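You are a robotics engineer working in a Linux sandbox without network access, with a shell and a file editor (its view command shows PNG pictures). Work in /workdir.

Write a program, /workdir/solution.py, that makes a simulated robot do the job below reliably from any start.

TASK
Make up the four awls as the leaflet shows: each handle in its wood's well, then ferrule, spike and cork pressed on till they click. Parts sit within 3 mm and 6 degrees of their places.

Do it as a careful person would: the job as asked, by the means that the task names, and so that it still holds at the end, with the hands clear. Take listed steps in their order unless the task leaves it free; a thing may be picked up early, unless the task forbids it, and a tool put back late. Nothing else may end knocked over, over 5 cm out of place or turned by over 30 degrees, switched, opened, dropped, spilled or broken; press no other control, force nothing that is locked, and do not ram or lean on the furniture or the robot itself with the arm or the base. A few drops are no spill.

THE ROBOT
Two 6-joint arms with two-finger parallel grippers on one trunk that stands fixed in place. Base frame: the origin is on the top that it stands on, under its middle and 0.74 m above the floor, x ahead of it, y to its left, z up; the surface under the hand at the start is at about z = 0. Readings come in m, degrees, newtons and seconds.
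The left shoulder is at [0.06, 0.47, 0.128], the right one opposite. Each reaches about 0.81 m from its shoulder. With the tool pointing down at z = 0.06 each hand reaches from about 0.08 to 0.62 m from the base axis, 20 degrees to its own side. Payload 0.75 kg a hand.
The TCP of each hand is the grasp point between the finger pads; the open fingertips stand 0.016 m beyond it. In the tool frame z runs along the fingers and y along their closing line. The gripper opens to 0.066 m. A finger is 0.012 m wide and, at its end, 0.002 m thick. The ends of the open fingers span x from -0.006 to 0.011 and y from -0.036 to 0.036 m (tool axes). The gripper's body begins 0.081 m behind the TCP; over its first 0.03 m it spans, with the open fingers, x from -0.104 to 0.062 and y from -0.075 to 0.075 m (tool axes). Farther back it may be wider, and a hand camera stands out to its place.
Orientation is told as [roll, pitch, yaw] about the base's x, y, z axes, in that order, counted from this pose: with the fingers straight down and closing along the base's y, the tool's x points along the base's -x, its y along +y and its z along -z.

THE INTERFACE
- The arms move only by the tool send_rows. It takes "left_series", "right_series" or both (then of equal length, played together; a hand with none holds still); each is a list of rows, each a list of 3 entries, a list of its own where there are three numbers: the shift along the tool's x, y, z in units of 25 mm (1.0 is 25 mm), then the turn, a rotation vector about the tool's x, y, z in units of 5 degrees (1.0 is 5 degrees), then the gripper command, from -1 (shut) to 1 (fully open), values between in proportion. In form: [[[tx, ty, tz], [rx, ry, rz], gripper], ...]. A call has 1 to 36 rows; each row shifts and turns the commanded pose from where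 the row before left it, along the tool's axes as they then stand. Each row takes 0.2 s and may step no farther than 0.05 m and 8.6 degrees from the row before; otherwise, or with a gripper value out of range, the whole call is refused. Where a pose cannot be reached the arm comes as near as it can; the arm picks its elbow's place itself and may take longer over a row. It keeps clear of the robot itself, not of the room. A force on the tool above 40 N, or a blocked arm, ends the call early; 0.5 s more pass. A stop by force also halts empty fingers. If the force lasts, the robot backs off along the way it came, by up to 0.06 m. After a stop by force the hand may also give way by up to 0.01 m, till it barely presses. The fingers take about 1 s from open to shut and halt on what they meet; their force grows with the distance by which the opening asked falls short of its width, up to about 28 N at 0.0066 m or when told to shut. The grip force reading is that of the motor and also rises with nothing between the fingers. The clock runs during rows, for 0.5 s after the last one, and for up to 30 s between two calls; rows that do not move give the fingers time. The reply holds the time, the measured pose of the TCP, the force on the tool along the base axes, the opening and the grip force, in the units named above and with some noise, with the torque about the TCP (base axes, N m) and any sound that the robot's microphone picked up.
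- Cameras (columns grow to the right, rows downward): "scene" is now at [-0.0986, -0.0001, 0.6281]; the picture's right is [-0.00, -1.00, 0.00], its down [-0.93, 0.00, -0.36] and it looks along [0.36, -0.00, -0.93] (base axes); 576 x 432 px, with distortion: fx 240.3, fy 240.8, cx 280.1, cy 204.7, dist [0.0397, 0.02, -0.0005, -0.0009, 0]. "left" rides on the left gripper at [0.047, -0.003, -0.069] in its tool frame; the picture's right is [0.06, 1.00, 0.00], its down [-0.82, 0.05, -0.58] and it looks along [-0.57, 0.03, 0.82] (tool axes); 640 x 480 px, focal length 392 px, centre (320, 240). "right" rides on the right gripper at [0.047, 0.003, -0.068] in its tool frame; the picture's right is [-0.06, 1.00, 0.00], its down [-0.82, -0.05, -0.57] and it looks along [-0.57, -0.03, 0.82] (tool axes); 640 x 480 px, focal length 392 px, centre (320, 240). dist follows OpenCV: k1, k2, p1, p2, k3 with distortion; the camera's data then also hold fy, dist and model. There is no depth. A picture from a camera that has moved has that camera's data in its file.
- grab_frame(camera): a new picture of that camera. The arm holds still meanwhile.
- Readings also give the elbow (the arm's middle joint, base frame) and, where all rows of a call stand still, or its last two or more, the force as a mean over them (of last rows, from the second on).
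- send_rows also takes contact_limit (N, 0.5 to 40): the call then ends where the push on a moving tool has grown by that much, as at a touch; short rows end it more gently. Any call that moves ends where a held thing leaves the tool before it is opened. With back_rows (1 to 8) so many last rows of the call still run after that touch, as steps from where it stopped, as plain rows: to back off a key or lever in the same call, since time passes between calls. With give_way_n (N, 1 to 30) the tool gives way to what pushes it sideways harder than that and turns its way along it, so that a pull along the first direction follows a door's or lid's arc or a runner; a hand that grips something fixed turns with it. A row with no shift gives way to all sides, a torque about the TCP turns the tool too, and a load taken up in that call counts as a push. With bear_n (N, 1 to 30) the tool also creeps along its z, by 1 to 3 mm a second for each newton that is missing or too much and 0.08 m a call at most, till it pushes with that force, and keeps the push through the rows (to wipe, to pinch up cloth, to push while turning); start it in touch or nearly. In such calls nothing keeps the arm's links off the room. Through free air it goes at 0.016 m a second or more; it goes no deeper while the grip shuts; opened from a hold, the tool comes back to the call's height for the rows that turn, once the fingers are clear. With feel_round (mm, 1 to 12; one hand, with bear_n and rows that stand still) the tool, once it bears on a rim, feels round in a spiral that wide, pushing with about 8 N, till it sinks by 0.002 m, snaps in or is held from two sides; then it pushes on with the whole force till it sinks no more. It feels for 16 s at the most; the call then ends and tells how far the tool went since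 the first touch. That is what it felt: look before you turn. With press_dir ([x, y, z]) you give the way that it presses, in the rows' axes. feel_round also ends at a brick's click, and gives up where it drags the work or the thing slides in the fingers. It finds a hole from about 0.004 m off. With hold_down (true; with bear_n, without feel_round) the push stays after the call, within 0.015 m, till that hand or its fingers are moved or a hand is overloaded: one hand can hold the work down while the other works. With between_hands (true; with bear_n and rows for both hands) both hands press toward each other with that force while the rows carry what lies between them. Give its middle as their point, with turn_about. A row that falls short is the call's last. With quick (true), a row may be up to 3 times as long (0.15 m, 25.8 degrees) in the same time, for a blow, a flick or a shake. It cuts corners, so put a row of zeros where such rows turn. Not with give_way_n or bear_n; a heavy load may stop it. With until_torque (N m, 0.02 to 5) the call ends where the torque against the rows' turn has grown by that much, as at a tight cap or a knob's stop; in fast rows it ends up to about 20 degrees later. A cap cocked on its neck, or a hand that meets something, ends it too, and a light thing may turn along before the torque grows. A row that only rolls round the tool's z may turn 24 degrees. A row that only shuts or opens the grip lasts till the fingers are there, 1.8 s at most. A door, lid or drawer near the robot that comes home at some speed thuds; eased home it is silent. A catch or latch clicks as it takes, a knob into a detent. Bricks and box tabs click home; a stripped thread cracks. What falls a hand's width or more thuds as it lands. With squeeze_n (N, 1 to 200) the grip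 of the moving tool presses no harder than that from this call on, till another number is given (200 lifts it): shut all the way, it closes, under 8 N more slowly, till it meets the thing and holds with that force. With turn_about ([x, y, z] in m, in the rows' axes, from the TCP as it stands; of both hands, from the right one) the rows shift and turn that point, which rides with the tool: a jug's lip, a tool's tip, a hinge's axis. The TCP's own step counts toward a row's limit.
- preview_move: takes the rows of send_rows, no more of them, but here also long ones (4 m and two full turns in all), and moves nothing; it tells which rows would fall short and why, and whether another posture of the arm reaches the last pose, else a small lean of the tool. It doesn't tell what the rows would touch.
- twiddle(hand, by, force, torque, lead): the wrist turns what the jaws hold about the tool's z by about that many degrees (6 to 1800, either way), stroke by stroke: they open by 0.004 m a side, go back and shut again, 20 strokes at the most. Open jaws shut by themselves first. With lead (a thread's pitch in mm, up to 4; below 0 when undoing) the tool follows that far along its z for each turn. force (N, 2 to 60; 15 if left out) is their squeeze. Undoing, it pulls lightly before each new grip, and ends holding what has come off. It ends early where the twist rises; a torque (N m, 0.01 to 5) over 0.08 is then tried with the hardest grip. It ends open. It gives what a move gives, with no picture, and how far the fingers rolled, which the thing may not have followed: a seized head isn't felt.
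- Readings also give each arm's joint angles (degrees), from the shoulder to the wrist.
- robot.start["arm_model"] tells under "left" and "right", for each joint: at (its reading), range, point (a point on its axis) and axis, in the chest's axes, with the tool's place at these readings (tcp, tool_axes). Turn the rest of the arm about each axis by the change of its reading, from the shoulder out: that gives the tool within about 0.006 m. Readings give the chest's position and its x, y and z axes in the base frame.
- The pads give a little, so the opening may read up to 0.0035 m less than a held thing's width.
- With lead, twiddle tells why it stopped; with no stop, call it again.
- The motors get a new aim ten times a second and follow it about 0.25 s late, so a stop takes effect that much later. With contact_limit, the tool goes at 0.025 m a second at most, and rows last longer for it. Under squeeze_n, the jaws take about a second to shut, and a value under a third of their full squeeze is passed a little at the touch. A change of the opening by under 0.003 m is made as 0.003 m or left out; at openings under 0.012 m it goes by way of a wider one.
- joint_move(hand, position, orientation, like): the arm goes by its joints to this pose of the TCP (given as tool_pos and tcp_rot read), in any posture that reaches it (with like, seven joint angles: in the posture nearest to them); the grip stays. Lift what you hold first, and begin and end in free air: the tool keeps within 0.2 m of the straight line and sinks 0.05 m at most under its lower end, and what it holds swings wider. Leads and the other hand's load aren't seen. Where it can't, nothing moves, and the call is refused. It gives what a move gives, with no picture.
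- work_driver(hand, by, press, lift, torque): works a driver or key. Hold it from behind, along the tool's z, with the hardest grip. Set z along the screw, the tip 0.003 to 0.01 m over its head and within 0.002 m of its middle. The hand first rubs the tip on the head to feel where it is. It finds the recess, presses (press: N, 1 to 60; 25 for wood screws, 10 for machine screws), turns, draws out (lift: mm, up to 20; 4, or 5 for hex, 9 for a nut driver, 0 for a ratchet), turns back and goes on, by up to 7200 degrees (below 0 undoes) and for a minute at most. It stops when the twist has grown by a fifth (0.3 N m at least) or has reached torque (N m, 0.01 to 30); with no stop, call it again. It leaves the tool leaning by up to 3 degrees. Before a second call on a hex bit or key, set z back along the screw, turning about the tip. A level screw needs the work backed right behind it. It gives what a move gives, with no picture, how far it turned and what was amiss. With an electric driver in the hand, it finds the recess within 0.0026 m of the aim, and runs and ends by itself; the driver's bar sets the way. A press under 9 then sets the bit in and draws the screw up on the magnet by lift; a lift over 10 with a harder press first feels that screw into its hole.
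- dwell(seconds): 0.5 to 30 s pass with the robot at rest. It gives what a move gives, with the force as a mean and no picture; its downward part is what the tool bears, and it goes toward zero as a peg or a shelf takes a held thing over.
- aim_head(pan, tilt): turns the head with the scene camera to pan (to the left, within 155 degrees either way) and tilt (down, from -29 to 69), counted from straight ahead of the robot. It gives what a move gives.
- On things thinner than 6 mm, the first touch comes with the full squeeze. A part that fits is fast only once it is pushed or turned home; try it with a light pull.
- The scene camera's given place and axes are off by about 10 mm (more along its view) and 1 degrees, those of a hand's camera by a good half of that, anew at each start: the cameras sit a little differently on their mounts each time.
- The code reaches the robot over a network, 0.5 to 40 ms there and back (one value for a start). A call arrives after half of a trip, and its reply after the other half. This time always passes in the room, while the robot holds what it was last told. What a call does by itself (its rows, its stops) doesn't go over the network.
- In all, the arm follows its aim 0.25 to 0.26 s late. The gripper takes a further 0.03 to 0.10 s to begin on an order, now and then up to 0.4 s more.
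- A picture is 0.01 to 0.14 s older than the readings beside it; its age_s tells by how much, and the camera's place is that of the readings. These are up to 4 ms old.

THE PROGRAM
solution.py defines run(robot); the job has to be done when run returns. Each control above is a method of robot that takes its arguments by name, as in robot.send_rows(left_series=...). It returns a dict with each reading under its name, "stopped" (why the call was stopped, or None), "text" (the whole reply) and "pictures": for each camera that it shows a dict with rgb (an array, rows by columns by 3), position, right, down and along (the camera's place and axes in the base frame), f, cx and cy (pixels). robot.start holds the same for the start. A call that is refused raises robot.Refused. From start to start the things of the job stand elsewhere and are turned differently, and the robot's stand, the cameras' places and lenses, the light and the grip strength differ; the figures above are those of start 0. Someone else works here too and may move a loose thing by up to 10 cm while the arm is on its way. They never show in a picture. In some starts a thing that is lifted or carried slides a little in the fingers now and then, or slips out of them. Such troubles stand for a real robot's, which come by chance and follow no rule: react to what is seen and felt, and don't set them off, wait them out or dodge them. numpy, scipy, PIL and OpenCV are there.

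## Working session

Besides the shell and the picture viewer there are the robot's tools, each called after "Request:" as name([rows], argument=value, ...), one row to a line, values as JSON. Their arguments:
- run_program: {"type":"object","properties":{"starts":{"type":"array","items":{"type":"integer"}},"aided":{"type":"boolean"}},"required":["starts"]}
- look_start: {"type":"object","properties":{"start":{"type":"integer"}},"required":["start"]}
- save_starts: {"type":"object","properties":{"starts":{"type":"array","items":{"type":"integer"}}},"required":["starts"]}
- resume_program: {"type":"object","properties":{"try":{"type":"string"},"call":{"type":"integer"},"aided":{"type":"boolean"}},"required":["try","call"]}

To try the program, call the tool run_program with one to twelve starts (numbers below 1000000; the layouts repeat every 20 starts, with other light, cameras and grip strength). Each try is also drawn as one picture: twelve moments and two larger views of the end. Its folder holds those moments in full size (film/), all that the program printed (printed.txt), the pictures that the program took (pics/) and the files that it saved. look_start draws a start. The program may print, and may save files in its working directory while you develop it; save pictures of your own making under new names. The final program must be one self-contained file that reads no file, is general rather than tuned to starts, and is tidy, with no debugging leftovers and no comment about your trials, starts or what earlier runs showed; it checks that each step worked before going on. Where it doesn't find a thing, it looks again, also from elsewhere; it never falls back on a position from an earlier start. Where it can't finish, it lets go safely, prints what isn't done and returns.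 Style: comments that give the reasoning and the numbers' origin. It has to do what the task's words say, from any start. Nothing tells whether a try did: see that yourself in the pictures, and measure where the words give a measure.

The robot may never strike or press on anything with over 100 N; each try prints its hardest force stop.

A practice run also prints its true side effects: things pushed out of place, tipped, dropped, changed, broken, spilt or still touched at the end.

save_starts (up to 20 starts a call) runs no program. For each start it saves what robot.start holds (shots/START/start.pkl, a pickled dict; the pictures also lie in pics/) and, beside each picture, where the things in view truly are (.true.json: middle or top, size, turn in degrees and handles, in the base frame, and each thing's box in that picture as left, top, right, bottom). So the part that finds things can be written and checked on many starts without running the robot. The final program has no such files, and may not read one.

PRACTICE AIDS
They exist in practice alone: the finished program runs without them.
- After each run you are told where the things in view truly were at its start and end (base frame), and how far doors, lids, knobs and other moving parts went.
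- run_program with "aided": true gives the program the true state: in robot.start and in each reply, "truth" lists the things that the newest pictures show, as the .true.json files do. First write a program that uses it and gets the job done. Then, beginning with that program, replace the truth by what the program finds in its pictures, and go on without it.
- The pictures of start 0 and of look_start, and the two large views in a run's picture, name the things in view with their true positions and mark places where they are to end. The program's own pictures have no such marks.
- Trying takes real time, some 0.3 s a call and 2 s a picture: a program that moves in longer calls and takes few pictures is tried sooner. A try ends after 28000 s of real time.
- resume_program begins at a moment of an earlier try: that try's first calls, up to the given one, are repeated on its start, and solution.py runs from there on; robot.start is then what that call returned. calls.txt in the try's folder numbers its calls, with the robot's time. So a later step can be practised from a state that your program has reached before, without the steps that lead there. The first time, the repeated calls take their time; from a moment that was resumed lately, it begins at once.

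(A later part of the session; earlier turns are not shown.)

```bash
cd /workdir && cat src/f_find.py
```

```text
# ---------------------------------------------------------------- finding things

def props_among(bodies):
    """The rack and the block: a fallen part may lie on these, or lean on them."""
    return [body for body in bodies if body.shape in (RACK, BLOCK)]


def ground(props, places):
    """The height of the table, or of the prop that stands there. What merely touches a prop's side is not on it."""
    heights = np.zeros(places.shape[:-1])
    for body in props:
        over = body.shape.solids[0].distance(apply(inverse(body.world), places * [1, 1, 0] + 0.01 * UP)) < -1.5 * MM
        heights[over] = RACK_HEIGHT if body.shape is RACK else BLOCK_HEIGHT
    return heights


class Kind:
    """What a sort of thing is like. Measures are given in mm along its axis, from its foot.

    colour: the middle and half the range of what Backdrop measures on it. areas: the least and the
    most that it covers in a view (square mm). balls: (station, radius) of balls that cover it.
    lying: the slope of its axis (degrees) when on its side.
    station, width: where it is gripped, and the opening that is read there. entry, home: the height
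    over the handle's foot at which its foot meets the awl (or the well), and at which it is seated."""

    def __init__(self, name, shape, colour, areas, balls=(), lying=None, station=0, width=0, entry=0, home=0):
        self.name, self.shape, self.colour, self.areas, self.lying = name, shape, np.array(colour), areas, lying
        self.balls = np.array([[0, 0, s, r] for s, r in balls]).reshape(-1, 4) * MM
        self.station, self.width, self.entry, self.home = np.array([station, width, entry, home]) * MM
        self.middle = np.vstack(shape.pieces).mean(0)
        self.opening = self.width + 0.014  # on the way to it and from it
        self.long = isinstance(shape, Turned) and shape.height > 0.05

    def fits(self, opening):
        """Whether shut fingers that read this opening can have it between them."""
        return abs(opening - self.width) < min(2.5 * MM, self.width / 2)

    def laid(self, place, azimuth, slope):
        """Touching the table, with its middle over a place and its axis rising toward the azimuth by the slope."""
        R = about(Z, azimuth) @ about(Y, np.pi / 2 - slope)
        return pose([*(place - R @ self.middle)[:2], -self.shape.lowest(pose(R=R))], R)

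    def on_side(self, place, azimuth):
        return self.laid(place, azimuth, self.lying * DEG)

    def toppled(self, eye, point, azimuth, props):
        """How it rests on its side among props, with its middle on the line of sight through a point:
        it takes the slope at which its middle can sink lowest."""
        ray, heights, slopes = (point - eye) / (point - eye)[2], np.arange(55, 0, -1) * MM, np.radians(np.arange(-60, 61))[:, None]
        places = eye + np.outer(heights - eye[2], ray)
        below = ground(props, places[:, None] + np.arange(-60, 61)[:, None] * MM * heading(azimuth))
        radius, station = (self.shape.flank - [0, self.middle[2]]).T
        out, up = station * np.cos(slopes) + radius * np.sin(slopes), station * np.sin(slopes) - radius * np.cos(slopes)
        lifts = (below[:, np.round(out / MM).astype(int) + 60] - up).max(2)  # by place and slope
        lifts = lifts[np.argmax(lifts.min(1) >= heights)]
        R = about(Z, azimuth) @ about(Y, np.pi / 2 - slopes[lifts.argmin(), 0])
        return pose(eye + (lifts.min() - eye[2]) * ray - R @ self.middle, R)

    def rests(self, picture, pixel, fallen, props):
        """The poses in which it can rest with its middle at a pixel, as it was laid out or else after a fall.
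        Corks are laid out on their sides, all else upright."""
        if self is HOLDER:
            place = picture.on_level(pixel, self.middle[2]) * [1, 1, 0]
            return [pose(place, about(Z, a)) for a in np.radians(np.arange(-90, 90, 8))]
        if fallen == (self is CORKS):
            return [pose(picture.on_level(pixel, self.middle[2]) * [1, 1, 0])]
        place = picture.on_level(pixel, self.shape.radius)
        azimuths = np.radians(np.arange(0, 360 if self.long else 180, 4 if self is SPIKES else 18))
        if not self.long:
            return [self.on_side(place, a) for a in azimuths]
        # Seen along its length, a spike cannot be told from a fleck on the mat.
        poses = [self.toppled(picture.eye, place, a, props) for a in azimuths]
        return [T for T in poses if self is HANDLES or abs(T[:3, 2] @ unit(place - picture.eye)) < 0.85]


HANDLES = Kind("handle", HANDLE, [(0, 0.5, 0), (0.8, 0.4, 0.5)], (500, 9000),
               [(12, 18.5), (28, 18.5), (44, 14.5), (60, 13), (74, 9)], -10, 75, 11.5, 22.2, 0)
FERRULES = Kind("ferrule", FERRULE, [(-0.15, 0.33, -0.4), (0.37, 0.08, 0.24)], (50, 900), [(7, 10.5)], 0, 9, 15.8, 80, 66)
SPIKES = Kind("spike", SPIKE, [(0, 0.2, 0), (1, 0.2, 0.2)], (100, 900), [(s, 4) for s in range(2, 92, 8)], 0, 40, 3.7, 80, 56)
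CORKS = Kind("cork", CORK, [(0.54, 0.34, -0.24), (0.26, 0.08, 0.08)], (120, 1300), [(6, 10.5), (18, 10)], -3, 16, 14.6, 148, 133)
STEPS = (HANDLES, FERRULES, SPIKES, CORKS)  # in the leaflet's order
HOLDER = Kind("spike block", BLOCK, [(0.55, 0.38, -0.28), (0.3, 0.12, 0.12)], (4500, 20000))
WOODS = {"BLACKWOOD": (-0.7, 0.21, -0.02), "BOXWOOD": (0.54, 0.37, -0.57), "PADAUK": (0.25, 0.9, -0.2), "PURPLEHEART": (-0.22, 0.63, 0.37)}
TABLE_LO, TABLE_HI = np.array([-0.1, -0.5]), np.array([0.68, 0.56])  # the part of the table that the arms reach


class Part(Body):
    """A thing of the job. Its parent is the hand that holds it, or the block or handle that it sits in."""

    def __init__(self, kind, T, parent=None, wood=None):
        super().__init__(kind.shape, T, parent)
        self.kind, self.wood, self.seated, self.clicked, self.wedged = kind, wood, False, False, False
        self.hold = None  # its pose in the hand, as gripped
        self.range = 0  # how far off the camera was that placed it; a poor view counts as farther
        self.presses = 0  # how often it has been pressed with the full force
        self.doubts = 0  # how many pictures in a row have not shown it where it should be

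    @property
    def middle(self):
        return apply(self.world, self.kind.middle)

    @property
    def slope(self):
        return float(np.pi / 2 - angle_between(self.world[:3, 2], UP))

    @property
    def on_end(self):
        return abs(self.slope) > 75 * DEG

    def balls(self, T):
        return np.c_[apply(T, self.kind.balls[:, :3]), self.kind.balls[:, 3]]

    def attach(self, parent):
        T, self.parent = self.world, parent
        self.world = T

    def settle(self, eye, props):
        """Puts it exactly on what it rests on."""
        azimuth = azimuth_of(self.T[:3, 2])
        if self.kind is HOLDER:
            self.T = pose(self.middle * [1, 1, 0], about(Z, azimuth_of(self.T[:3, 0])))
        elif self.on_end:
            self.T = self.kind.laid(self.middle, azimuth, np.sign(self.slope) * np.pi / 2)
        elif self.kind.long:
            self.T = self.kind.toppled(eye, self.middle, azimuth, props)
        else:
            self.T = self.kind.on_side(self.middle, azimuth)

    def fit_on_table(self, picture, blockers):
        """Lays its outline on the picture's edges. A cork or spike is tried both ways round; a spike or
        the block, also at places along its length."""
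        guesses, results, props = [self.T], [], props_among(blockers)
        if self.kind is HOLDER:
            guesses += [self.T @ pose([0, shift * MM, 0]) for shift in (-20, -10, 10, 20)]
        if self.kind is SPIKES:
            guesses += [self.T @ pose(shift * MM * UP) for shift in (-12, -8, -4, 4, 8, 12)]
        if self.kind in (CORKS, SPIKES):
            guesses += [T @ pose(self.shape.height * UP, about(Y, np.pi)) for T in guesses]
        for self.T in guesses:
            self.settle(picture.eye, props)
            scale = picture.f * MM / length(self.middle - picture.eye)  # pixels per mm
            reaches = (10,) * (self.kind is HOLDER) + (max(4, 2 * scale), 3, 2, 2)
            for _ in range(2 if self.kind.long and not self.on_end else 1):  # a toppled part's slope depends on its place
                doubt = spread([4, 4, 0.6], [0.5, 0.5, 10])
                if not self.on_end:
                    doubt = spread([4, 4, 0.6], [5, 3 if self.kind is HANDLES else 1.5, 12], about(Z, azimuth_of(self.T[:3, 2])))
                [quality], _ = fit([(picture, self)], [(self, self.T, doubt)], blockers, reaches)
                self.settle(picture.eye, props)
            results.append((quality, self.T))
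        quality, self.T = max(results, key=lambda result: result[0].closeness)
        return quality


class Backdrop:
    """Sorts a picture's pixels into bare table, known bodies, and what stands out from the table. With props,
    these count as table too, so that what has fallen on them stands out."""

    def __init__(self, picture, bodies, balls, props):
        self.picture, self.props = picture, props
        grid = np.stack(np.meshgrid(*[np.arange(1.5, n, 4) for n in picture.size]), -1)
        spots = picture.on_level(grid.reshape(-1, 2), 0)
        rays = unit(picture.rays(grid.reshape(-1, 2)))
        free = (rays[:, 2] < -0.35) & ((spots[:, :2] > TABLE_LO) & (spots[:, :2] < TABLE_HI)).all(1)
        for *centre, radius in balls:
            free &= length(np.cross(rays, centre - picture.eye)) > radius
        bare = np.ones_like(free)
        for body in bodies:
            cells = bare if body in props else free
            cells[cells] = ~body.hides(picture.eye, spots[cells])
        self.free, bare = (cv2.resize(cv2.erode(cells.reshape(grid.shape[:2]).astype(np.uint8), np.ones((3, 3), np.uint8)),
                                      tuple(picture.size), interpolation=cv2.INTER_NEAREST) for cells in (free, bare))
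        # Brightness of red, and red and blue against green, as logarithms: shadows leave the last two alone.
        shade = np.log(cv2.GaussianBlur(picture.rgb, (0, 0), 0.8) + 10)
        colour = shade[..., [0, 0, 2]] - shade[..., 1:2] * np.float32([0, 1, 1])
        mat, wood = (np.median(colour[where][::7], 0) if where.any() else np.zeros(3) for where in (self.free & bare > 0, self.free > bare))
        self.colour, wood = colour - mat, (wood - mat)[1:]
        hue = self.colour[..., 1:]
        off_mat = length(hue) + np.clip(-self.colour[..., 0] - 0.4, 0, 0.3) / 4  # blackwood has little colour, but is dark
        off_prop = length(hue - wood * np.clip(hue @ wood / (wood @ wood + 1e-6), 0, 1.3)[..., None])  # at its edge, wood and mat mix
        self.thing = np.clip((np.where(bare, off_mat, 1.5 * off_prop) - 0.06) / 0.14, 0, 1).astype(np.float32)

    def window(self, shape, T, margin):
        pixels, depth = self.picture.project(apply(T, np.vstack(shape.pieces)))
        corner = np.floor(pixels.min(0)).astype(int) - margin
        return corner, np.ceil(pixels.max(0)).astype(int) + margin - corner

    def crop(self, image, corner, size):
        return cv2.warpAffine(image, np.c_[np.eye(2), -corner], tuple(size), flags=cv2.INTER_NEAREST)

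    def match(self, shape, T, reach):
        """Slides the silhouette over the picture. The score is how much it covers of things, less how
        much there is of them in a rim around it. Returns the best score and the pose for it."""
        corner, size = self.window(shape, T, 6)
        inside = self.picture.silhouette(shape, T, corner, size)
        rim = cv2.dilate(inside, np.ones((11, 11), np.uint8)) - cv2.dilate(inside, np.ones((3, 3), np.uint8))
        free = self.crop(self.free, corner - reach, size + 2 * reach).astype(np.float32)
        thing = self.crop(self.thing, corner - reach, size + 2 * reach) * free
        (inner, seen), (outer, rim_seen) = [[cv2.matchTemplate(image, mask.astype(np.float32), cv2.TM_CCORR) / mask.sum()
                                             for image in (thing, free)] for mask in (inside, rim)]
        score = inner / np.maximum(seen, 0.75) - outer / np.maximum(rim_seen, 0.3) - 0.1 * (1 - seen)
        _, best, _, at = cv2.minMaxLoc(score)
        middle = apply(T, np.vstack(shape.pieces).mean(0))
        return best, shifted(T, self.picture.on_level(self.picture.project(middle)[0] + at - reach, middle[2]) - middle)

    def within(self, body):
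        """The share of the body that is in view, how much of that stands out, and its colour."""
        corner, size = self.window(body.shape, body.world, 2)
        if size.max() > 2000:
            return 0, 0, np.zeros(3)
        inside = self.picture.silhouette(body.shape, body.world, corner, size) > 0
        seen = inside & (self.crop(self.free, corner, size) > 0)
        if not seen.any():
            return 0, 0, np.zeros(3)
        return seen.sum() / inside.sum(), self.crop(self.thing, corner, size)[seen].mean(), np.median(self.crop(self.colour, corner, size)[seen], 0)

    def explain(self, body):
        mask = self.picture.silhouette(body.shape, body.world, np.zeros(2), self.picture.size)
        self.free[cv2.dilate(mask, np.ones((5, 5), np.uint8)) > 0] = 0

    def blobs(self):
        """Middles, half sizes (pixels) and areas (square mm, across the line of sight) of what stands out."""
        mask = cv2.morphologyEx(((self.thing > 0.7) & (self.free > 0)).astype(np.uint8), cv2.MORPH_OPEN, np.ones((3, 3), np.uint8))
        _, _, stats, middles = cv2.connectedComponentsWithStats(mask)
        for box, middle in zip(stats[1:], middles[1:]):
            place = self.picture.on_level(middle, 0.01)
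            area = box[4] * (self.picture.project(place)[1] / self.picture.f / MM) ** 2
            if area > 50 and self.in_range(place if area < 1000 else self.picture.on_level(middle, 0.035), self.picture.eye):
                yield middle, box[2:4] // 2, area

    @staticmethod
    def in_range(places, eye):
        """Small parts are told apart up to 0.45 m away, and looking down by 35 degrees or more."""
        return length(places - eye) < min(0.45, eye[2] / np.sin(35 * DEG))

    def recognise(self, kind, fallen, pixel, reach, blockers):
        """Tries a thing near a pixel. Returns a merit and the thing, if silhouette, colour and edges
        agree. The mat's own pale flecks score up to 0.7 as small parts."""
        for reach in (reach, 4) if fallen and kind.long else (reach,):
            guesses = kind.rests(self.picture, pixel, fallen, self.props)
            score, T = max((self.match(kind.shape, T, reach) for T in guesses), key=lambda result: result[0])
            pixel = self.picture.project(apply(T, kind.middle))[0]
        score += 0.15 * (kind is SPIKES)  # it is so thin that blur takes off that much
        part = Part(kind, T)
        seen, _, colour = self.within(part)
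        if seen < 0.65 or score < (0.68 if kind in (FERRULES, CORKS) else 0.55) + (1 - seen) / 2:
            return 0, None
        if (np.abs(colour - kind.colour[0]) > 1.8 * kind.colour[1]).any():
            return 0, None
        quality = part.fit_on_table(self.picture, blockers)
        if kind is HANDLES:  # light changes the brightness more than the hue
            misfit, part.wood = min((length((colour - WOODS[wood]) * [0.5, 1, 1]), wood) for wood in WOODS)
            if misfit > 0.3:
                return 0, None
        part.range = length(part.middle - self.picture.eye) + 1 - seen
        part.dbg = (score, seen, colour, quality)  #D
        least = 0.9 if kind is HOLDER else 0.6  # slid along its length, the block still has 0.8 of its edges right
        return (score + quality.closeness, part) if quality.share > least and score + quality.share > 1.45 else (0, None)

    def discover(self, options, blockers):
        """The things that explain the blobs. The largest go first, since they may touch smaller ones.
        Each option is a kind, whether it has fallen, and a handicap if that is unlikely."""
        found, tried = [], []
        while len(tried) < 30:
            fresh = [blob for blob in self.blobs() if all(length(blob[0] - other) > 2 for other in tried)]
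            if not fresh:
                break
            pixel, half, area = max(fresh, key=lambda blob: blob[2])
            tried.append(pixel)
            best, thing = 1.1, None
            for kind, fallen, handicap in options:
                # A ferrule can pass for a cork; no other kinds are mistaken for each other.
                if kind.areas[0] < area < kind.areas[1] and (not thing or thing.kind in (kind, CORKS)) and not (handicap and best > 1.6):
                    merit, part = self.recognise(kind, fallen, pixel, 4 + half // 2, blockers + found)
                    if merit - handicap > best:
                        best, thing = merit - handicap, part
                        part.range += handicap
            if thing:
                found.append(thing)
                self.explain(thing)
        return found


def lettering(word, size):
    ink = cv2.putText(np.zeros((120, 900), np.uint8), word, (10, 90), cv2.FONT_HERSHEY_SIMPLEX, 3, 255, 12)
    x, y, width, height = cv2.boundingRect(ink)
    return cv2.resize(ink[y:y + height, x:x + width].astype(np.float32), size, interpolation=cv2.INTER_AREA)


def read_labels(picture, rack, blockers):
    """For each well, how like each wood's name its label is; zeros where the label is not in clear view."""
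    likeness = np.zeros((4, 4))
    x, y = np.meshgrid(*[np.arange(half - 0.8 * MM, 0.8 * MM - half, -0.25 * MM) for half in LABEL_HALF], indexing="ij")
    for k, well in enumerate(WELLS):
        points = apply(rack.T, well + np.c_[x.ravel() + LABEL_AT[0], y.ravel(), 0 * x.ravel()])
        pixels, depth = picture.project(points)
        if picture.inside(pixels).all() and depth.max() < 0.36 and not any(b.hides(picture.eye, points[::7]).any() for b in blockers):
            grey = picture.sample(pixels.reshape(*x.shape, 2)).mean(2)
            ink = np.clip(1 - grey / np.percentile(grey, 85), 0, 1)
            columns, rows = (np.flatnonzero(inked >= 0.4 * inked.max()) for inked in (ink.max(0), ink.mean(1)))
            ink = cv2.GaussianBlur(ink[rows[0]:rows[-1] + 1, columns[0]:columns[-1] + 1], (0, 0), 1)
            for j, word in enumerate(WOODS):
                model = cv2.GaussianBlur(lettering(word, ink.shape[::-1]), (0, 0), 2)
                likeness[k, j] = cv2.matchTemplate(ink, model, cv2.TM_CCOEFF_NORMED)[0, 0]
    return likeness


def find_rack(picture):
    """The rack and the leaflet behind it, roughly, from the head's picture: the rack is the bar of pale
    wood that best fills a box of its size. Returns None if there is none."""
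    cell = 2 * MM
    x, y = np.meshgrid(np.arange(0.6, 0.05, -cell), np.arange(0.45, -0.45, -cell), indexing="ij")
    shade = np.log(picture.sample(picture.project(np.stack([x, y, 0 * x + RACK_HEIGHT], -1))[0]) + 8)
    red, green, _ = np.moveaxis(shade - np.median(shade, (0, 1)), -1, 0)
    wood = np.clip((red - green) / 0.4, 0, 1) * np.clip(red / 0.6, 0, 1)
    down, across = (np.mgrid[:185, :185] - 92) * cell
    results = []
    for yaw in np.radians(np.arange(-20, 21, 2)):
        beyond = np.maximum(np.abs(across * np.cos(yaw) - down * np.sin(yaw)) - 0.145, np.abs(across * np.sin(yaw) + down * np.cos(yaw)) - 0.04)
        inside, rim = beyond < 0, (beyond >= 0) & (beyond < 0.02)
        _, score, _, (u, v) = cv2.minMaxLoc(cv2.filter2D(wood, -1, inside / inside.sum() - rim / rim.sum()))
        results.append((score, pose([x[v, u], y[v, u], RACK_HEIGHT], about(Z, yaw))))
    score, T = max(results, key=lambda result: result[0])
    rack = Body(RACK, T)
    rack.T = picture.search(rack, [], 10, [T @ pose([0.012, 0, 0], about(Z, a * DEG)) for a in (-2, 0, 2)], blur=1.2)[1]
    leaflet = Body(LEAFLET, pose([0.16, 0, -RACK_HEIGHT]), rack)
    sure, leaflet.world = picture.search(leaflet, [], 50, [leaflet.world @ pose(R=about(Z, a * DEG)) for a in range(-8, 9, 2)], blur=2)
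    for body in (rack, leaflet):
        level = body.world.copy()
        level[2, 3] = RACK_HEIGHT if body is rack else 0
        fit([(picture, body)], [(body, level, spread([20, 20, 0.1], [0.1, 0.1, 3]))], [], (6, 4, 3, 2, 2) if body is leaflet else (3, 2, 2))
    return (rack.T, leaflet.T) if score > 0.3 and sure > 0.5 else None
```

Request:
run_program(starts=[2,6,16,17], aided=true)

```text
start 2: the program ran to its end; ended at 1670 s after 890 calls; force stops 0; side effects: none; picture: runs/039_start2/film.png
truly, at the start (base frame, m): blackwood handle middle [0.162, 0.32, 0.04], turned -168.0 degrees; boxwood handle middle [0.313, 0.064, 0.04], turned -12.0 degrees; padauk handle middle [0.095, 0.012, 0.04], turned -90.0 degrees; purpleheart handle middle [0.002, 0.2, 0.04], turned -27.0 degrees; brass ferrule middle [0.282, -0.105, 0.007], turned -31.0 degrees; steel spike middle [0.311, -0.225, 0.052], turned 91.0 degrees; cork guard middle [0.32, 0.008, 0.008], turned 112.0 degrees; brass ferrule middle [0.271, 0.216, 0.007], turned -88.0 degrees; steel spike middle [0.312, -0.265, 0.052], turned 91.0 degrees; cork guard middle [0.218, -0.412, 0.008], turned 157.0 degrees; brass ferrule middle [0.09, -0.072, 0.007], turned 120.0 degrees; steel spike middle [0.312, -0.305, 0.052], turned 91.0 degrees; cork guard middle [0.302, -0.167, 0.008], turned -133.0 degrees; brass ferrule middle [0.176, 0.173, 0.007], turned -180.0 degrees; steel spike middle [0.313, -0.345, 0.052], turned 91.0 degrees; cork guard middle [0.238, -0.191, 0.008], turned 171.0 degrees
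truly, at the end (base frame, m): blackwood handle middle [0.218, 0.086, 0.05], turned -180.0 degrees; boxwood handle middle [0.218, 0.022, 0.05], turned -5.0 degrees; padauk handle middle [0.218, -0.042, 0.05], turned -63.0 degrees; purpleheart handle middle [0.218, -0.106, 0.05], turned 22.0 degrees; brass ferrule middle [0.218, -0.106, 0.083], turned -131.0 degrees; steel spike middle [0.218, -0.042, 0.112], turned 73.0 degrees; cork guard middle [0.218, 0.086, 0.153], turned 29.0 degrees; brass ferrule middle [0.218, 0.022, 0.083], turned -106.0 degrees; cork guard middle [0.218, -0.106, 0.153], turned -28.0 degrees; brass ferrule middle [0.218, -0.042, 0.083], turned 70.0 degrees; steel spike middle [0.218, 0.022, 0.112], turned 97.0 degrees; cork guard middle [0.218, 0.022, 0.153], turned -29.0 degrees; brass ferrule middle [0.218, 0.086, 0.083], turned 178.0 degrees; steel spike middle [0.218, 0.086, 0.112], turned 141.0 degrees; cork guard middle [0.218, -0.042, 0.153], turned -20.0 degrees; star knob middle [0.18, -0.62, 0.012], turned 90.0 degrees

start 6: the program ran to its end; ended at 1688 s after 877 calls; force stops 0; side effects: none; picture: runs/039_start6/film.png
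truly, at the start (base frame, m): blackwood handle middle [0.443, 0.298, 0.04], turned 68.0 degrees; boxwood handle middle [0.36, -0.116, 0.04], turned 103.0 degrees; padauk handle middle [0.085, 0.029, 0.04], turned 83.0 degrees; purpleheart handle middle [0.164, 0.342, 0.04], turned 113.0 degrees; brass ferrule middle [0.182, 0.234, 0.007], turned 158.0 degrees; steel spike middle [0.211, -0.251, 0.052], turned 69.0 degrees; cork guard middle [0.31, 0.034, 0.008], turned 71.0 degrees; brass ferrule middle [0.118, 0.193, 0.007], turned -156.0 degrees; steel spike middle [0.197, -0.288, 0.052], turned 69.0 degrees; cork guard middle [0.174, -0.091, 0.008], turned -62.0 degrees; brass ferrule middle [0.181, 0.167, 0.007], turned 115.0 degrees; steel spike middle [0.183, -0.326, 0.052], turned 69.0 degrees; cork guard middle [0.141, -0.136, 0.008], turned -108.0 degrees; brass ferrule middle [0.351, 0.117, 0.007], turned 46.0 degrees; steel spike middle [0.169, -0.363, 0.052], turned 69.0 degrees; cork guard middle [0.349, -0.174, 0.008], turned -73.0 degrees
truly, at the end (base frame, m): blackwood handle middle [0.268, 0.086, 0.05], turned 33.0 degrees; boxwood handle middle [0.268, 0.022, 0.05], turned 130.0 degrees; padauk handle middle [0.268, -0.042, 0.05], turned 115.0 degrees; purpleheart handle middle [0.268, -0.106, 0.05], turned -128.0 degrees; brass ferrule middle [0.268, 0.086, 0.083], turned 160.0 degrees; steel spike middle [0.268, 0.086, 0.112], turned -148.0 degrees; cork guard middle [0.268, 0.022, 0.153], turned 43.0 degrees; brass ferrule middle [0.268, -0.106, 0.083], turned -104.0 degrees; steel spike middle [0.268, 0.022, 0.112], turned 77.0 degrees; cork guard middle [0.268, 0.086, 0.153], turned -77.0 degrees; brass ferrule middle [0.268, 0.022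, 0.083], turned 117.0 degrees; steel spike middle [0.268, -0.042, 0.112], turned 65.0 degrees; cork guard middle [0.268, -0.042, 0.153], turned -21.0 degrees; brass ferrule middle [0.268, -0.042, 0.083], turned 129.0 degrees; steel spike middle [0.268, -0.106, 0.112], turned 70.0 degrees; cork guard middle [0.268, -0.106, 0.153], turned -36.0 degrees

start 16: the program ran to its end; ended at 1703 s after 888 calls; force stops 0; side effects: none; picture: runs/039_start16/film.png
truly, at the start (base frame, m): blackwood handle middle [0.282, 0.337, 0.04], turned 174.0 degrees; boxwood handle middle [0.185, 0.175, 0.04], turned 102.0 degrees; padauk handle middle [0.308, 0.442, 0.04], turned 144.0 degrees; purpleheart handle middle [0.342, 0.147, 0.04], turned -44.0 degrees; brass ferrule middle [0.371, 0.244, 0.007], turned 60.0 degrees; steel spike middle [0.344, -0.177, 0.052], turned 67.0 degrees; brass ferrule middle [0.202, 0.334, 0.007], turned -2.0 degrees; steel spike middle [0.328, -0.214, 0.052], turned 67.0 degrees; cork guard middle [0.346, -0.037, 0.008], turned -120.0 degrees; brass ferrule middle [0.107, 0.153, 0.007], turned 165.0 degrees; steel spike middle [0.313, -0.251, 0.052], turned 67.0 degrees; cork guard middle [0.207, 0.081, 0.008], turned 52.0 degrees; brass ferrule middle [0.321, -0.078, 0.007], turned 28.0 degrees; steel spike middle [0.297, -0.288, 0.052], turned 67.0 degrees; cork guard middle [-0.003, -0.212, 0.008], turned -47.0 degrees; leaflet middle [0.53, 0.081, 0.133], turned -89.0 degrees
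truly, at the end (base frame, m): blackwood handle middle [0.268, 0.186, 0.05], turned 157.0 degrees; boxwood handle middle [0.268, 0.122, 0.05], turned 113.0 degrees; padauk handle middle [0.268, 0.058, 0.05], turned 96.0 degrees; purpleheart handle middle [0.268, -0.006, 0.05], turned -65.0 degrees; brass ferrule middle [0.268, -0.006, 0.083], turned 42.0 degrees; steel spike middle [0.268, -0.006, 0.112], turned 89.0 degrees; cork guard middle [0.268, 0.122, 0.153], turned 91.0 degrees; brass ferrule middle [0.268, 0.122, 0.083], turned -15.0 degrees; steel spike middle [0.268, 0.058, 0.112], turned 87.0 degrees; cork guard middle [0.268, -0.006, 0.153], turned -32.0 degrees; brass ferrule middle [0.268, 0.186, 0.083], turned -100.0 degrees; steel spike middle [0.268, 0.122, 0.112], turned 56.0 degrees; cork guard middle [0.268, 0.186, 0.153], turned 54.0 degrees; brass ferrule middle [0.268, 0.058, 0.083], turned 2.0 degrees; steel spike middle [0.268, 0.186, 0.112], turned 69.0 degrees; cork guard middle [0.268, 0.058, 0.153], turned -80.0 degrees

start 17: the program ran to its end; ended at 1681 s after 883 calls; force stops 0; side effects: none; picture: runs/039_start17/film.png
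truly, at the start (base frame, m): blackwood handle middle [0.268, -0.02, 0.04], turned 104.0 degrees; boxwood handle middle [0.157, 0.172, 0.04], turned 0.0 degrees; padauk handle middle [0.342, 0.2, 0.04], turned 45.0 degrees; purpleheart handle middle [0.221, 0.355, 0.04], turned -159.0 degrees; brass ferrule middle [0.472, 0.089, 0.007], turned -59.0 degrees; steel spike middle [0.37, -0.292, 0.052], turned 130.0 degrees; cork guard middle [0.134, -0.248, 0.008], turned -178.0 degrees; brass ferrule middle [0.264, 0.056, 0.007], turned -121.0 degrees; steel spike middle [0.396, -0.323, 0.052], turned 130.0 degrees; cork guard middle [0.202, -0.1, 0.008], turned 130.0 degrees; brass ferrule middle [0.447, -0.139, 0.007], turned 75.0 degrees; steel spike middle [0.421, -0.354, 0.052], turned 130.0 degrees; cork guard middle [0.124, -0.322, 0.008], turned 170.0 degrees; brass ferrule middle [0.22, -0.014, 0.007], turned -50.0 degrees; steel spike middle [0.447, -0.385, 0.052], turned 130.0 degrees; cork guard middle [0.311, -0.198, 0.008], turned 167.0 degrees
truly, at the end (base frame, m): blackwood handle middle [0.368, 0.086, 0.05], turned 128.0 degrees; boxwood handle middle [0.368, 0.022, 0.05], turned 58.0 degrees; padauk handle middle [0.368, -0.042, 0.05], turned 30.0 degrees; purpleheart handle middle [0.368, -0.106, 0.05], turned -112.0 degrees; brass ferrule middle [0.368, 0.022, 0.083], turned -45.0 degrees; steel spike middle [0.368, 0.086, 0.112], turned -161.0 degrees; cork guard middle [0.368, -0.042, 0.153], turned 169.0 degrees; brass ferrule middle [0.368, 0.086, 0.083], turned -106.0 degrees; steel spike middle [0.368, 0.022, 0.112], turned -161.0 degrees; cork guard middle [0.368, 0.086, 0.153], turned 48.0 degrees; brass ferrule middle [0.368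, -0.042, 0.083], turned 177.0 degrees; steel spike middle [0.368, -0.042, 0.112], turned -128.0 degrees; cork guard middle [0.368, -0.106, 0.153], turned 154.0 degrees; brass ferrule middle [0.368, -0.106, 0.083], turned -64.0 degrees; steel spike middle [0.368, -0.106, 0.112], turned 171.0 degrees; cork guard middle [0.368, 0.022, 0.153], turned -77.0 degrees
```

```bash
cd /workdir && cat sb.sh && ./sb.sh 039_start2 039_start6 039_start16 039_start17 2>&1 | cut -c1-200 | head -80
```

```text
#!/bin/bash
for d in "$@"; do echo == $d; grep -E 'SETBACK|TRUTH|Traceback|Not done|All four|spent|Error|REFUSED' runs/$d/printed.txt | cut -c1-150; grep '!!' runs/$d/printed.txt | grep -v 'snap\|left the tool' | cut -c1-200; done
== 039_start2
[793] SETBACK there was no free path
[797] SETBACK there was no free path
[820] SETBACK the cork was not seen
[820] TRUTH unmodelled cork guard [ 170.0 -200.0    8.0] 91
All four awls are made up.
spent 1755 of 1888 s, cpu 131, calls 890, t 1670
== 039_start6
All four awls are made up.
spent 1770 of 1912 s, cpu 142, calls 877, t 1688
== 039_start16
[91] TRUTH unmodelled drilled spike block [ 320.0 -233.0   14.0] 0
[515] TRUTH unmodelled drilled spike block [ 319.0 -235.0   14.0] 0
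All four awls are made up.
spent 1762 of 1922 s, cpu 158, calls 888, t 1703
== 039_start17
[616] SETBACK the cork did not click
[715] SETBACK the cork was not seen
[715] TRUTH unmodelled cork guard [ 183.0 -255.0    8.0] 91
[802] SETBACK there was no free path
All four awls are made up.
spent 1767 of 1907 s, cpu 138, calls 883, t 1681
```

```bash
cd /workdir && cat lg.sh && ./lg.sh 039_start2 780 830 | cut -c1-170 | head -90
```

```text
#!/bin/bash
awk -F'[][]' "\$2>=$2 && \$2<=$3" runs/$1/printed.txt | grep -v "${4:- slid \|look \|approach}" | cut -c1-140
[782] base 0.88 part 0.94 [ -0.2   0.0 133.0] [ 0.5 -0.2]
[782] see cork 0.94
[782] costs [10.3] 225
[782] plan cork [ 217.0 -412.9    8.1] right 10.28 100 to [ 217.0 -105.7]
[786] see cork 0.93
[788] see cork 0.96
[789] trim [ 0.2  0.6 -0.6]
[790] grip cork 14.70
[793] held 0.88 [-0.2 -0.1 -0.6  0.2  0.4 -0.1]
[793] stop False [ 219.0 -202.1    8.8] [ 0.5 -0.9 -0.1] 7.71 q [ 60.0  17.2 114.2  -6.5  51.1 124.3]
[793] SETBACK there was no free path
[797] stop False [ 213.0 -212.5    8.8] [ 1.0  0.0 -0.1] 9.44 q [ 60.2  14.6 117.7  -7.7  43.8  65.7]
[797] SETBACK there was no free path
[801] stop False [ 219.0 -202.1    8.8] [ 0.5 -0.9 -0.1] 10.04 q [ 60.0  17.2 114.2  -6.5  51.1 124.3]
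[805] held searched 0.59 0.85
[805] held 0.85 [-0.7  1.1 -3.8 -6.2 -3.6 -0.0]
[807] held 0.84 [-0.1  0.0  0.0 -0.2 -0.1  0.1]
[808] felt [ 0.2 -0.3  8.5] [-0.6, -0.5, -0.6]
[809] felt [-0.1  0.1  5.6] [-0.1, -0.5, 0.7]
[810] felt [0.8 1.1 5.3] [-0.1, -1.7, 11.3]
[811] felt [0.8 1.3 5.3] [-1.3, -1.9, 4.9]
[814] costs [4.7] 1
[814] plan cork [ 225.0 -212.5    8.1] right 4.72 -60 to [ 217.0 -105.7]
[818] see cork 0.96
[820] see cork 0.02
[820] forget cork [ 226.4 -211.0    8.1]
[820] SETBACK the cork was not seen
[820] TRUTH unmodelled cork guard [ 170.0 -200.0    8.0] 91
[826] vacancy cork [ 217.0 -105.7  155.0] 0
[826] new cork None [ 167.2 -200.5    8.1] -3.00 [  0.9   1.0   1.0 110.0   0.9]
[826] costs [3.3] 1
[826] plan cork [ 167.2 -200.5    8.1] right 3.28 -50 to [ 217.0 -105.7]
[829] see cork 0.96
```

```bash
cd /workdir && ./lg.sh 039_start17 590 635 | cut -c1-170 | head -70; echo ....; ./lg.sh 039_start17 705 725 | cut -c1-170 | head -40; echo ....;  ./lg.sh 039_start17 792 810 | cut -c1-170 | head -40
```

```text
[590] felt [-0.3 -1.4 -2.5] [4.6, 3.8, 1.0]
[590] dipped 0 0.00 [-0.3 -1.4 -8.5] [4.6, 3.8, 1.0]
[591] held 0.84 [-0.1  0.4 -0.9  1.1  0.0 -0.0]
[591] dipped seen [-0.3 -1.4 -8.1]
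[592] felt [-0.5 -0.9  8.8] [1.0, 1.4, 0.1]
[593] felt [0.3 0.1 5.6] [-0.2, -0.3, 1.2]
[594] felt [ 0.5 -0.2  5.8] [-0.9, -0.7, 0.6]
[595] felt [0.2 0.1 5.6] [2.6, 2.5, 3.4]
[599] base 0.95 part 0.96 [  0.1  -0.1 133.0] [-0.3  0.2]
[599] see cork 0.96
[599] press plan left 0.49 15.00
[599] press plan right 0.76 20.00
[603] base 0.88 part 0.96 [ -0.0   0.3 132.9] [-0.1 -0.4]
[603] see cork 0.96
[605] base 0.96 part 0.96 [ -0.1   0.6 132.9] [-0.0 -0.7]
[605] see cork 0.96
[606] trim [-0.3 -1.8  2.3]
[607] trim [ 0.3 -0.5 -1.0]
[608] felt [-0.4  0.5  5.8] [-2.2, 3.4, -2.6]
[609] felt [-0.0  0.2  5.4] [-2.7, 4.4, -3.4]
[610] felt [ 1.2 -0.2  5.0] [2.7, -4.5, 6.7]
[611] press 3 [-1.9  2.3 -0.2] [-1.0, 1.0, 6.3] 0.00 False
[616] base 0.92 part 0.95 [ -0.2   0.8 132.9] [ 0.1 -0.9]
[616] see cork 0.95
[616] SETBACK the cork did not click
[618] press plan left 1.22 20.00
[618] press plan right 1.07 20.00
[622] base 0.86 part 0.84 [ -0.1   0.5 132.9] [ 0.0 -0.3]
[622] see cork 0.84
[624] base 0.89 part 0.87 [ -0.1   0.4 132.9] [0.1 0.2]
[624] see cork 0.89
[625] trim [ 0.3 -0.5  1.5]
[626] trim [ 0.3  0.5 -0.1]
[627] felt [-1.0 -0.7  5.9] [2.5, 3.2, 1.8]
[628] felt [0.6 0.8 4.1] [3.2, 5.6, 7.5]
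[629] felt [0.4 1.0 4.0] [1.2, 2.2, 5.9]
[630] felt [-0.5 -0.7  5.0] [-3.7, -6.2, -3.0]
[631] press 3 [-1.2 -1.7 -1.6] [-4.4, -6.3, 3.9] 0.00 False
[632] press 6 [-1.1 -2.0 -2.6] [-3.5, -6.7, 7.8] 0.00 False
[633] !! None snap
[633] press 9 [-1.1 -1.1 -3.4] [-2.9, -4.3, 11.8] 0.00 True
....
[709] base 0.84 part 0.85 [ -0.3   0.3 132.9] [ 0.2 -0.5]
[709] see cork 0.85
[709] costs [7.9 7.9 6.6 6.6] 226
[709] plan cork [ 133.1 -248.1    8.1] right 6.64 -100 to [368.4 -43.6]
[713] see cork 0.94
[715] see cork 0.13
[715] forget cork [ 132.2 -248.5    8.1]
[715] SETBACK the cork was not seen
[715] TRUTH unmodelled cork guard [ 183.0 -255.0    8.0] 91
[721] new cork None [ 182.1 -254.7    8.1] -3.00 [  0.9   1.0   0.8 107.0   0.8]
[721] costs [7.9 7.9 6.6 6.6] 226
[721] plan cork [ 182.1 -254.7    8.1] right 6.61 -95 to [368.4 -43.6]
[724] see cork 0.97
....
[792] base 0.84 part 0.91 [ -0.1  -0.3 132.9] [0.2 0.2]
[792] see cork 0.91
[792] costs [7.9] 225
[792] plan cork [ 122.6 -321.4    8.1] right 7.87 -115 to [ 368.1 -108.0]
[795] see cork 1.00
[797] see cork 1.00
[798] trim [-0.3 -0.7  0.4]
[799] grip cork 15.50
[802] held 0.95 [-0.1  0.0  0.3  0.1  0.1 -0.5]
[802] stop False [ 259.4 -163.4    8.8] [ 0.3 -1.0 -0.1] 6.66 q [ 64.2  33.8  92.4 -14.7  70.5 -35.1]
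[802] SETBACK there was no free path
[806] stop False [237.5 -75.5   8.8] [-0.0 -1.0 -0.1] 7.09 q [ 69.3  47.1  68.9  -7.4  83.9 -20.0]
[809] held 0.95 [ 0.1 -0.2  0.0 -0.3  0.0 -0.3]
```

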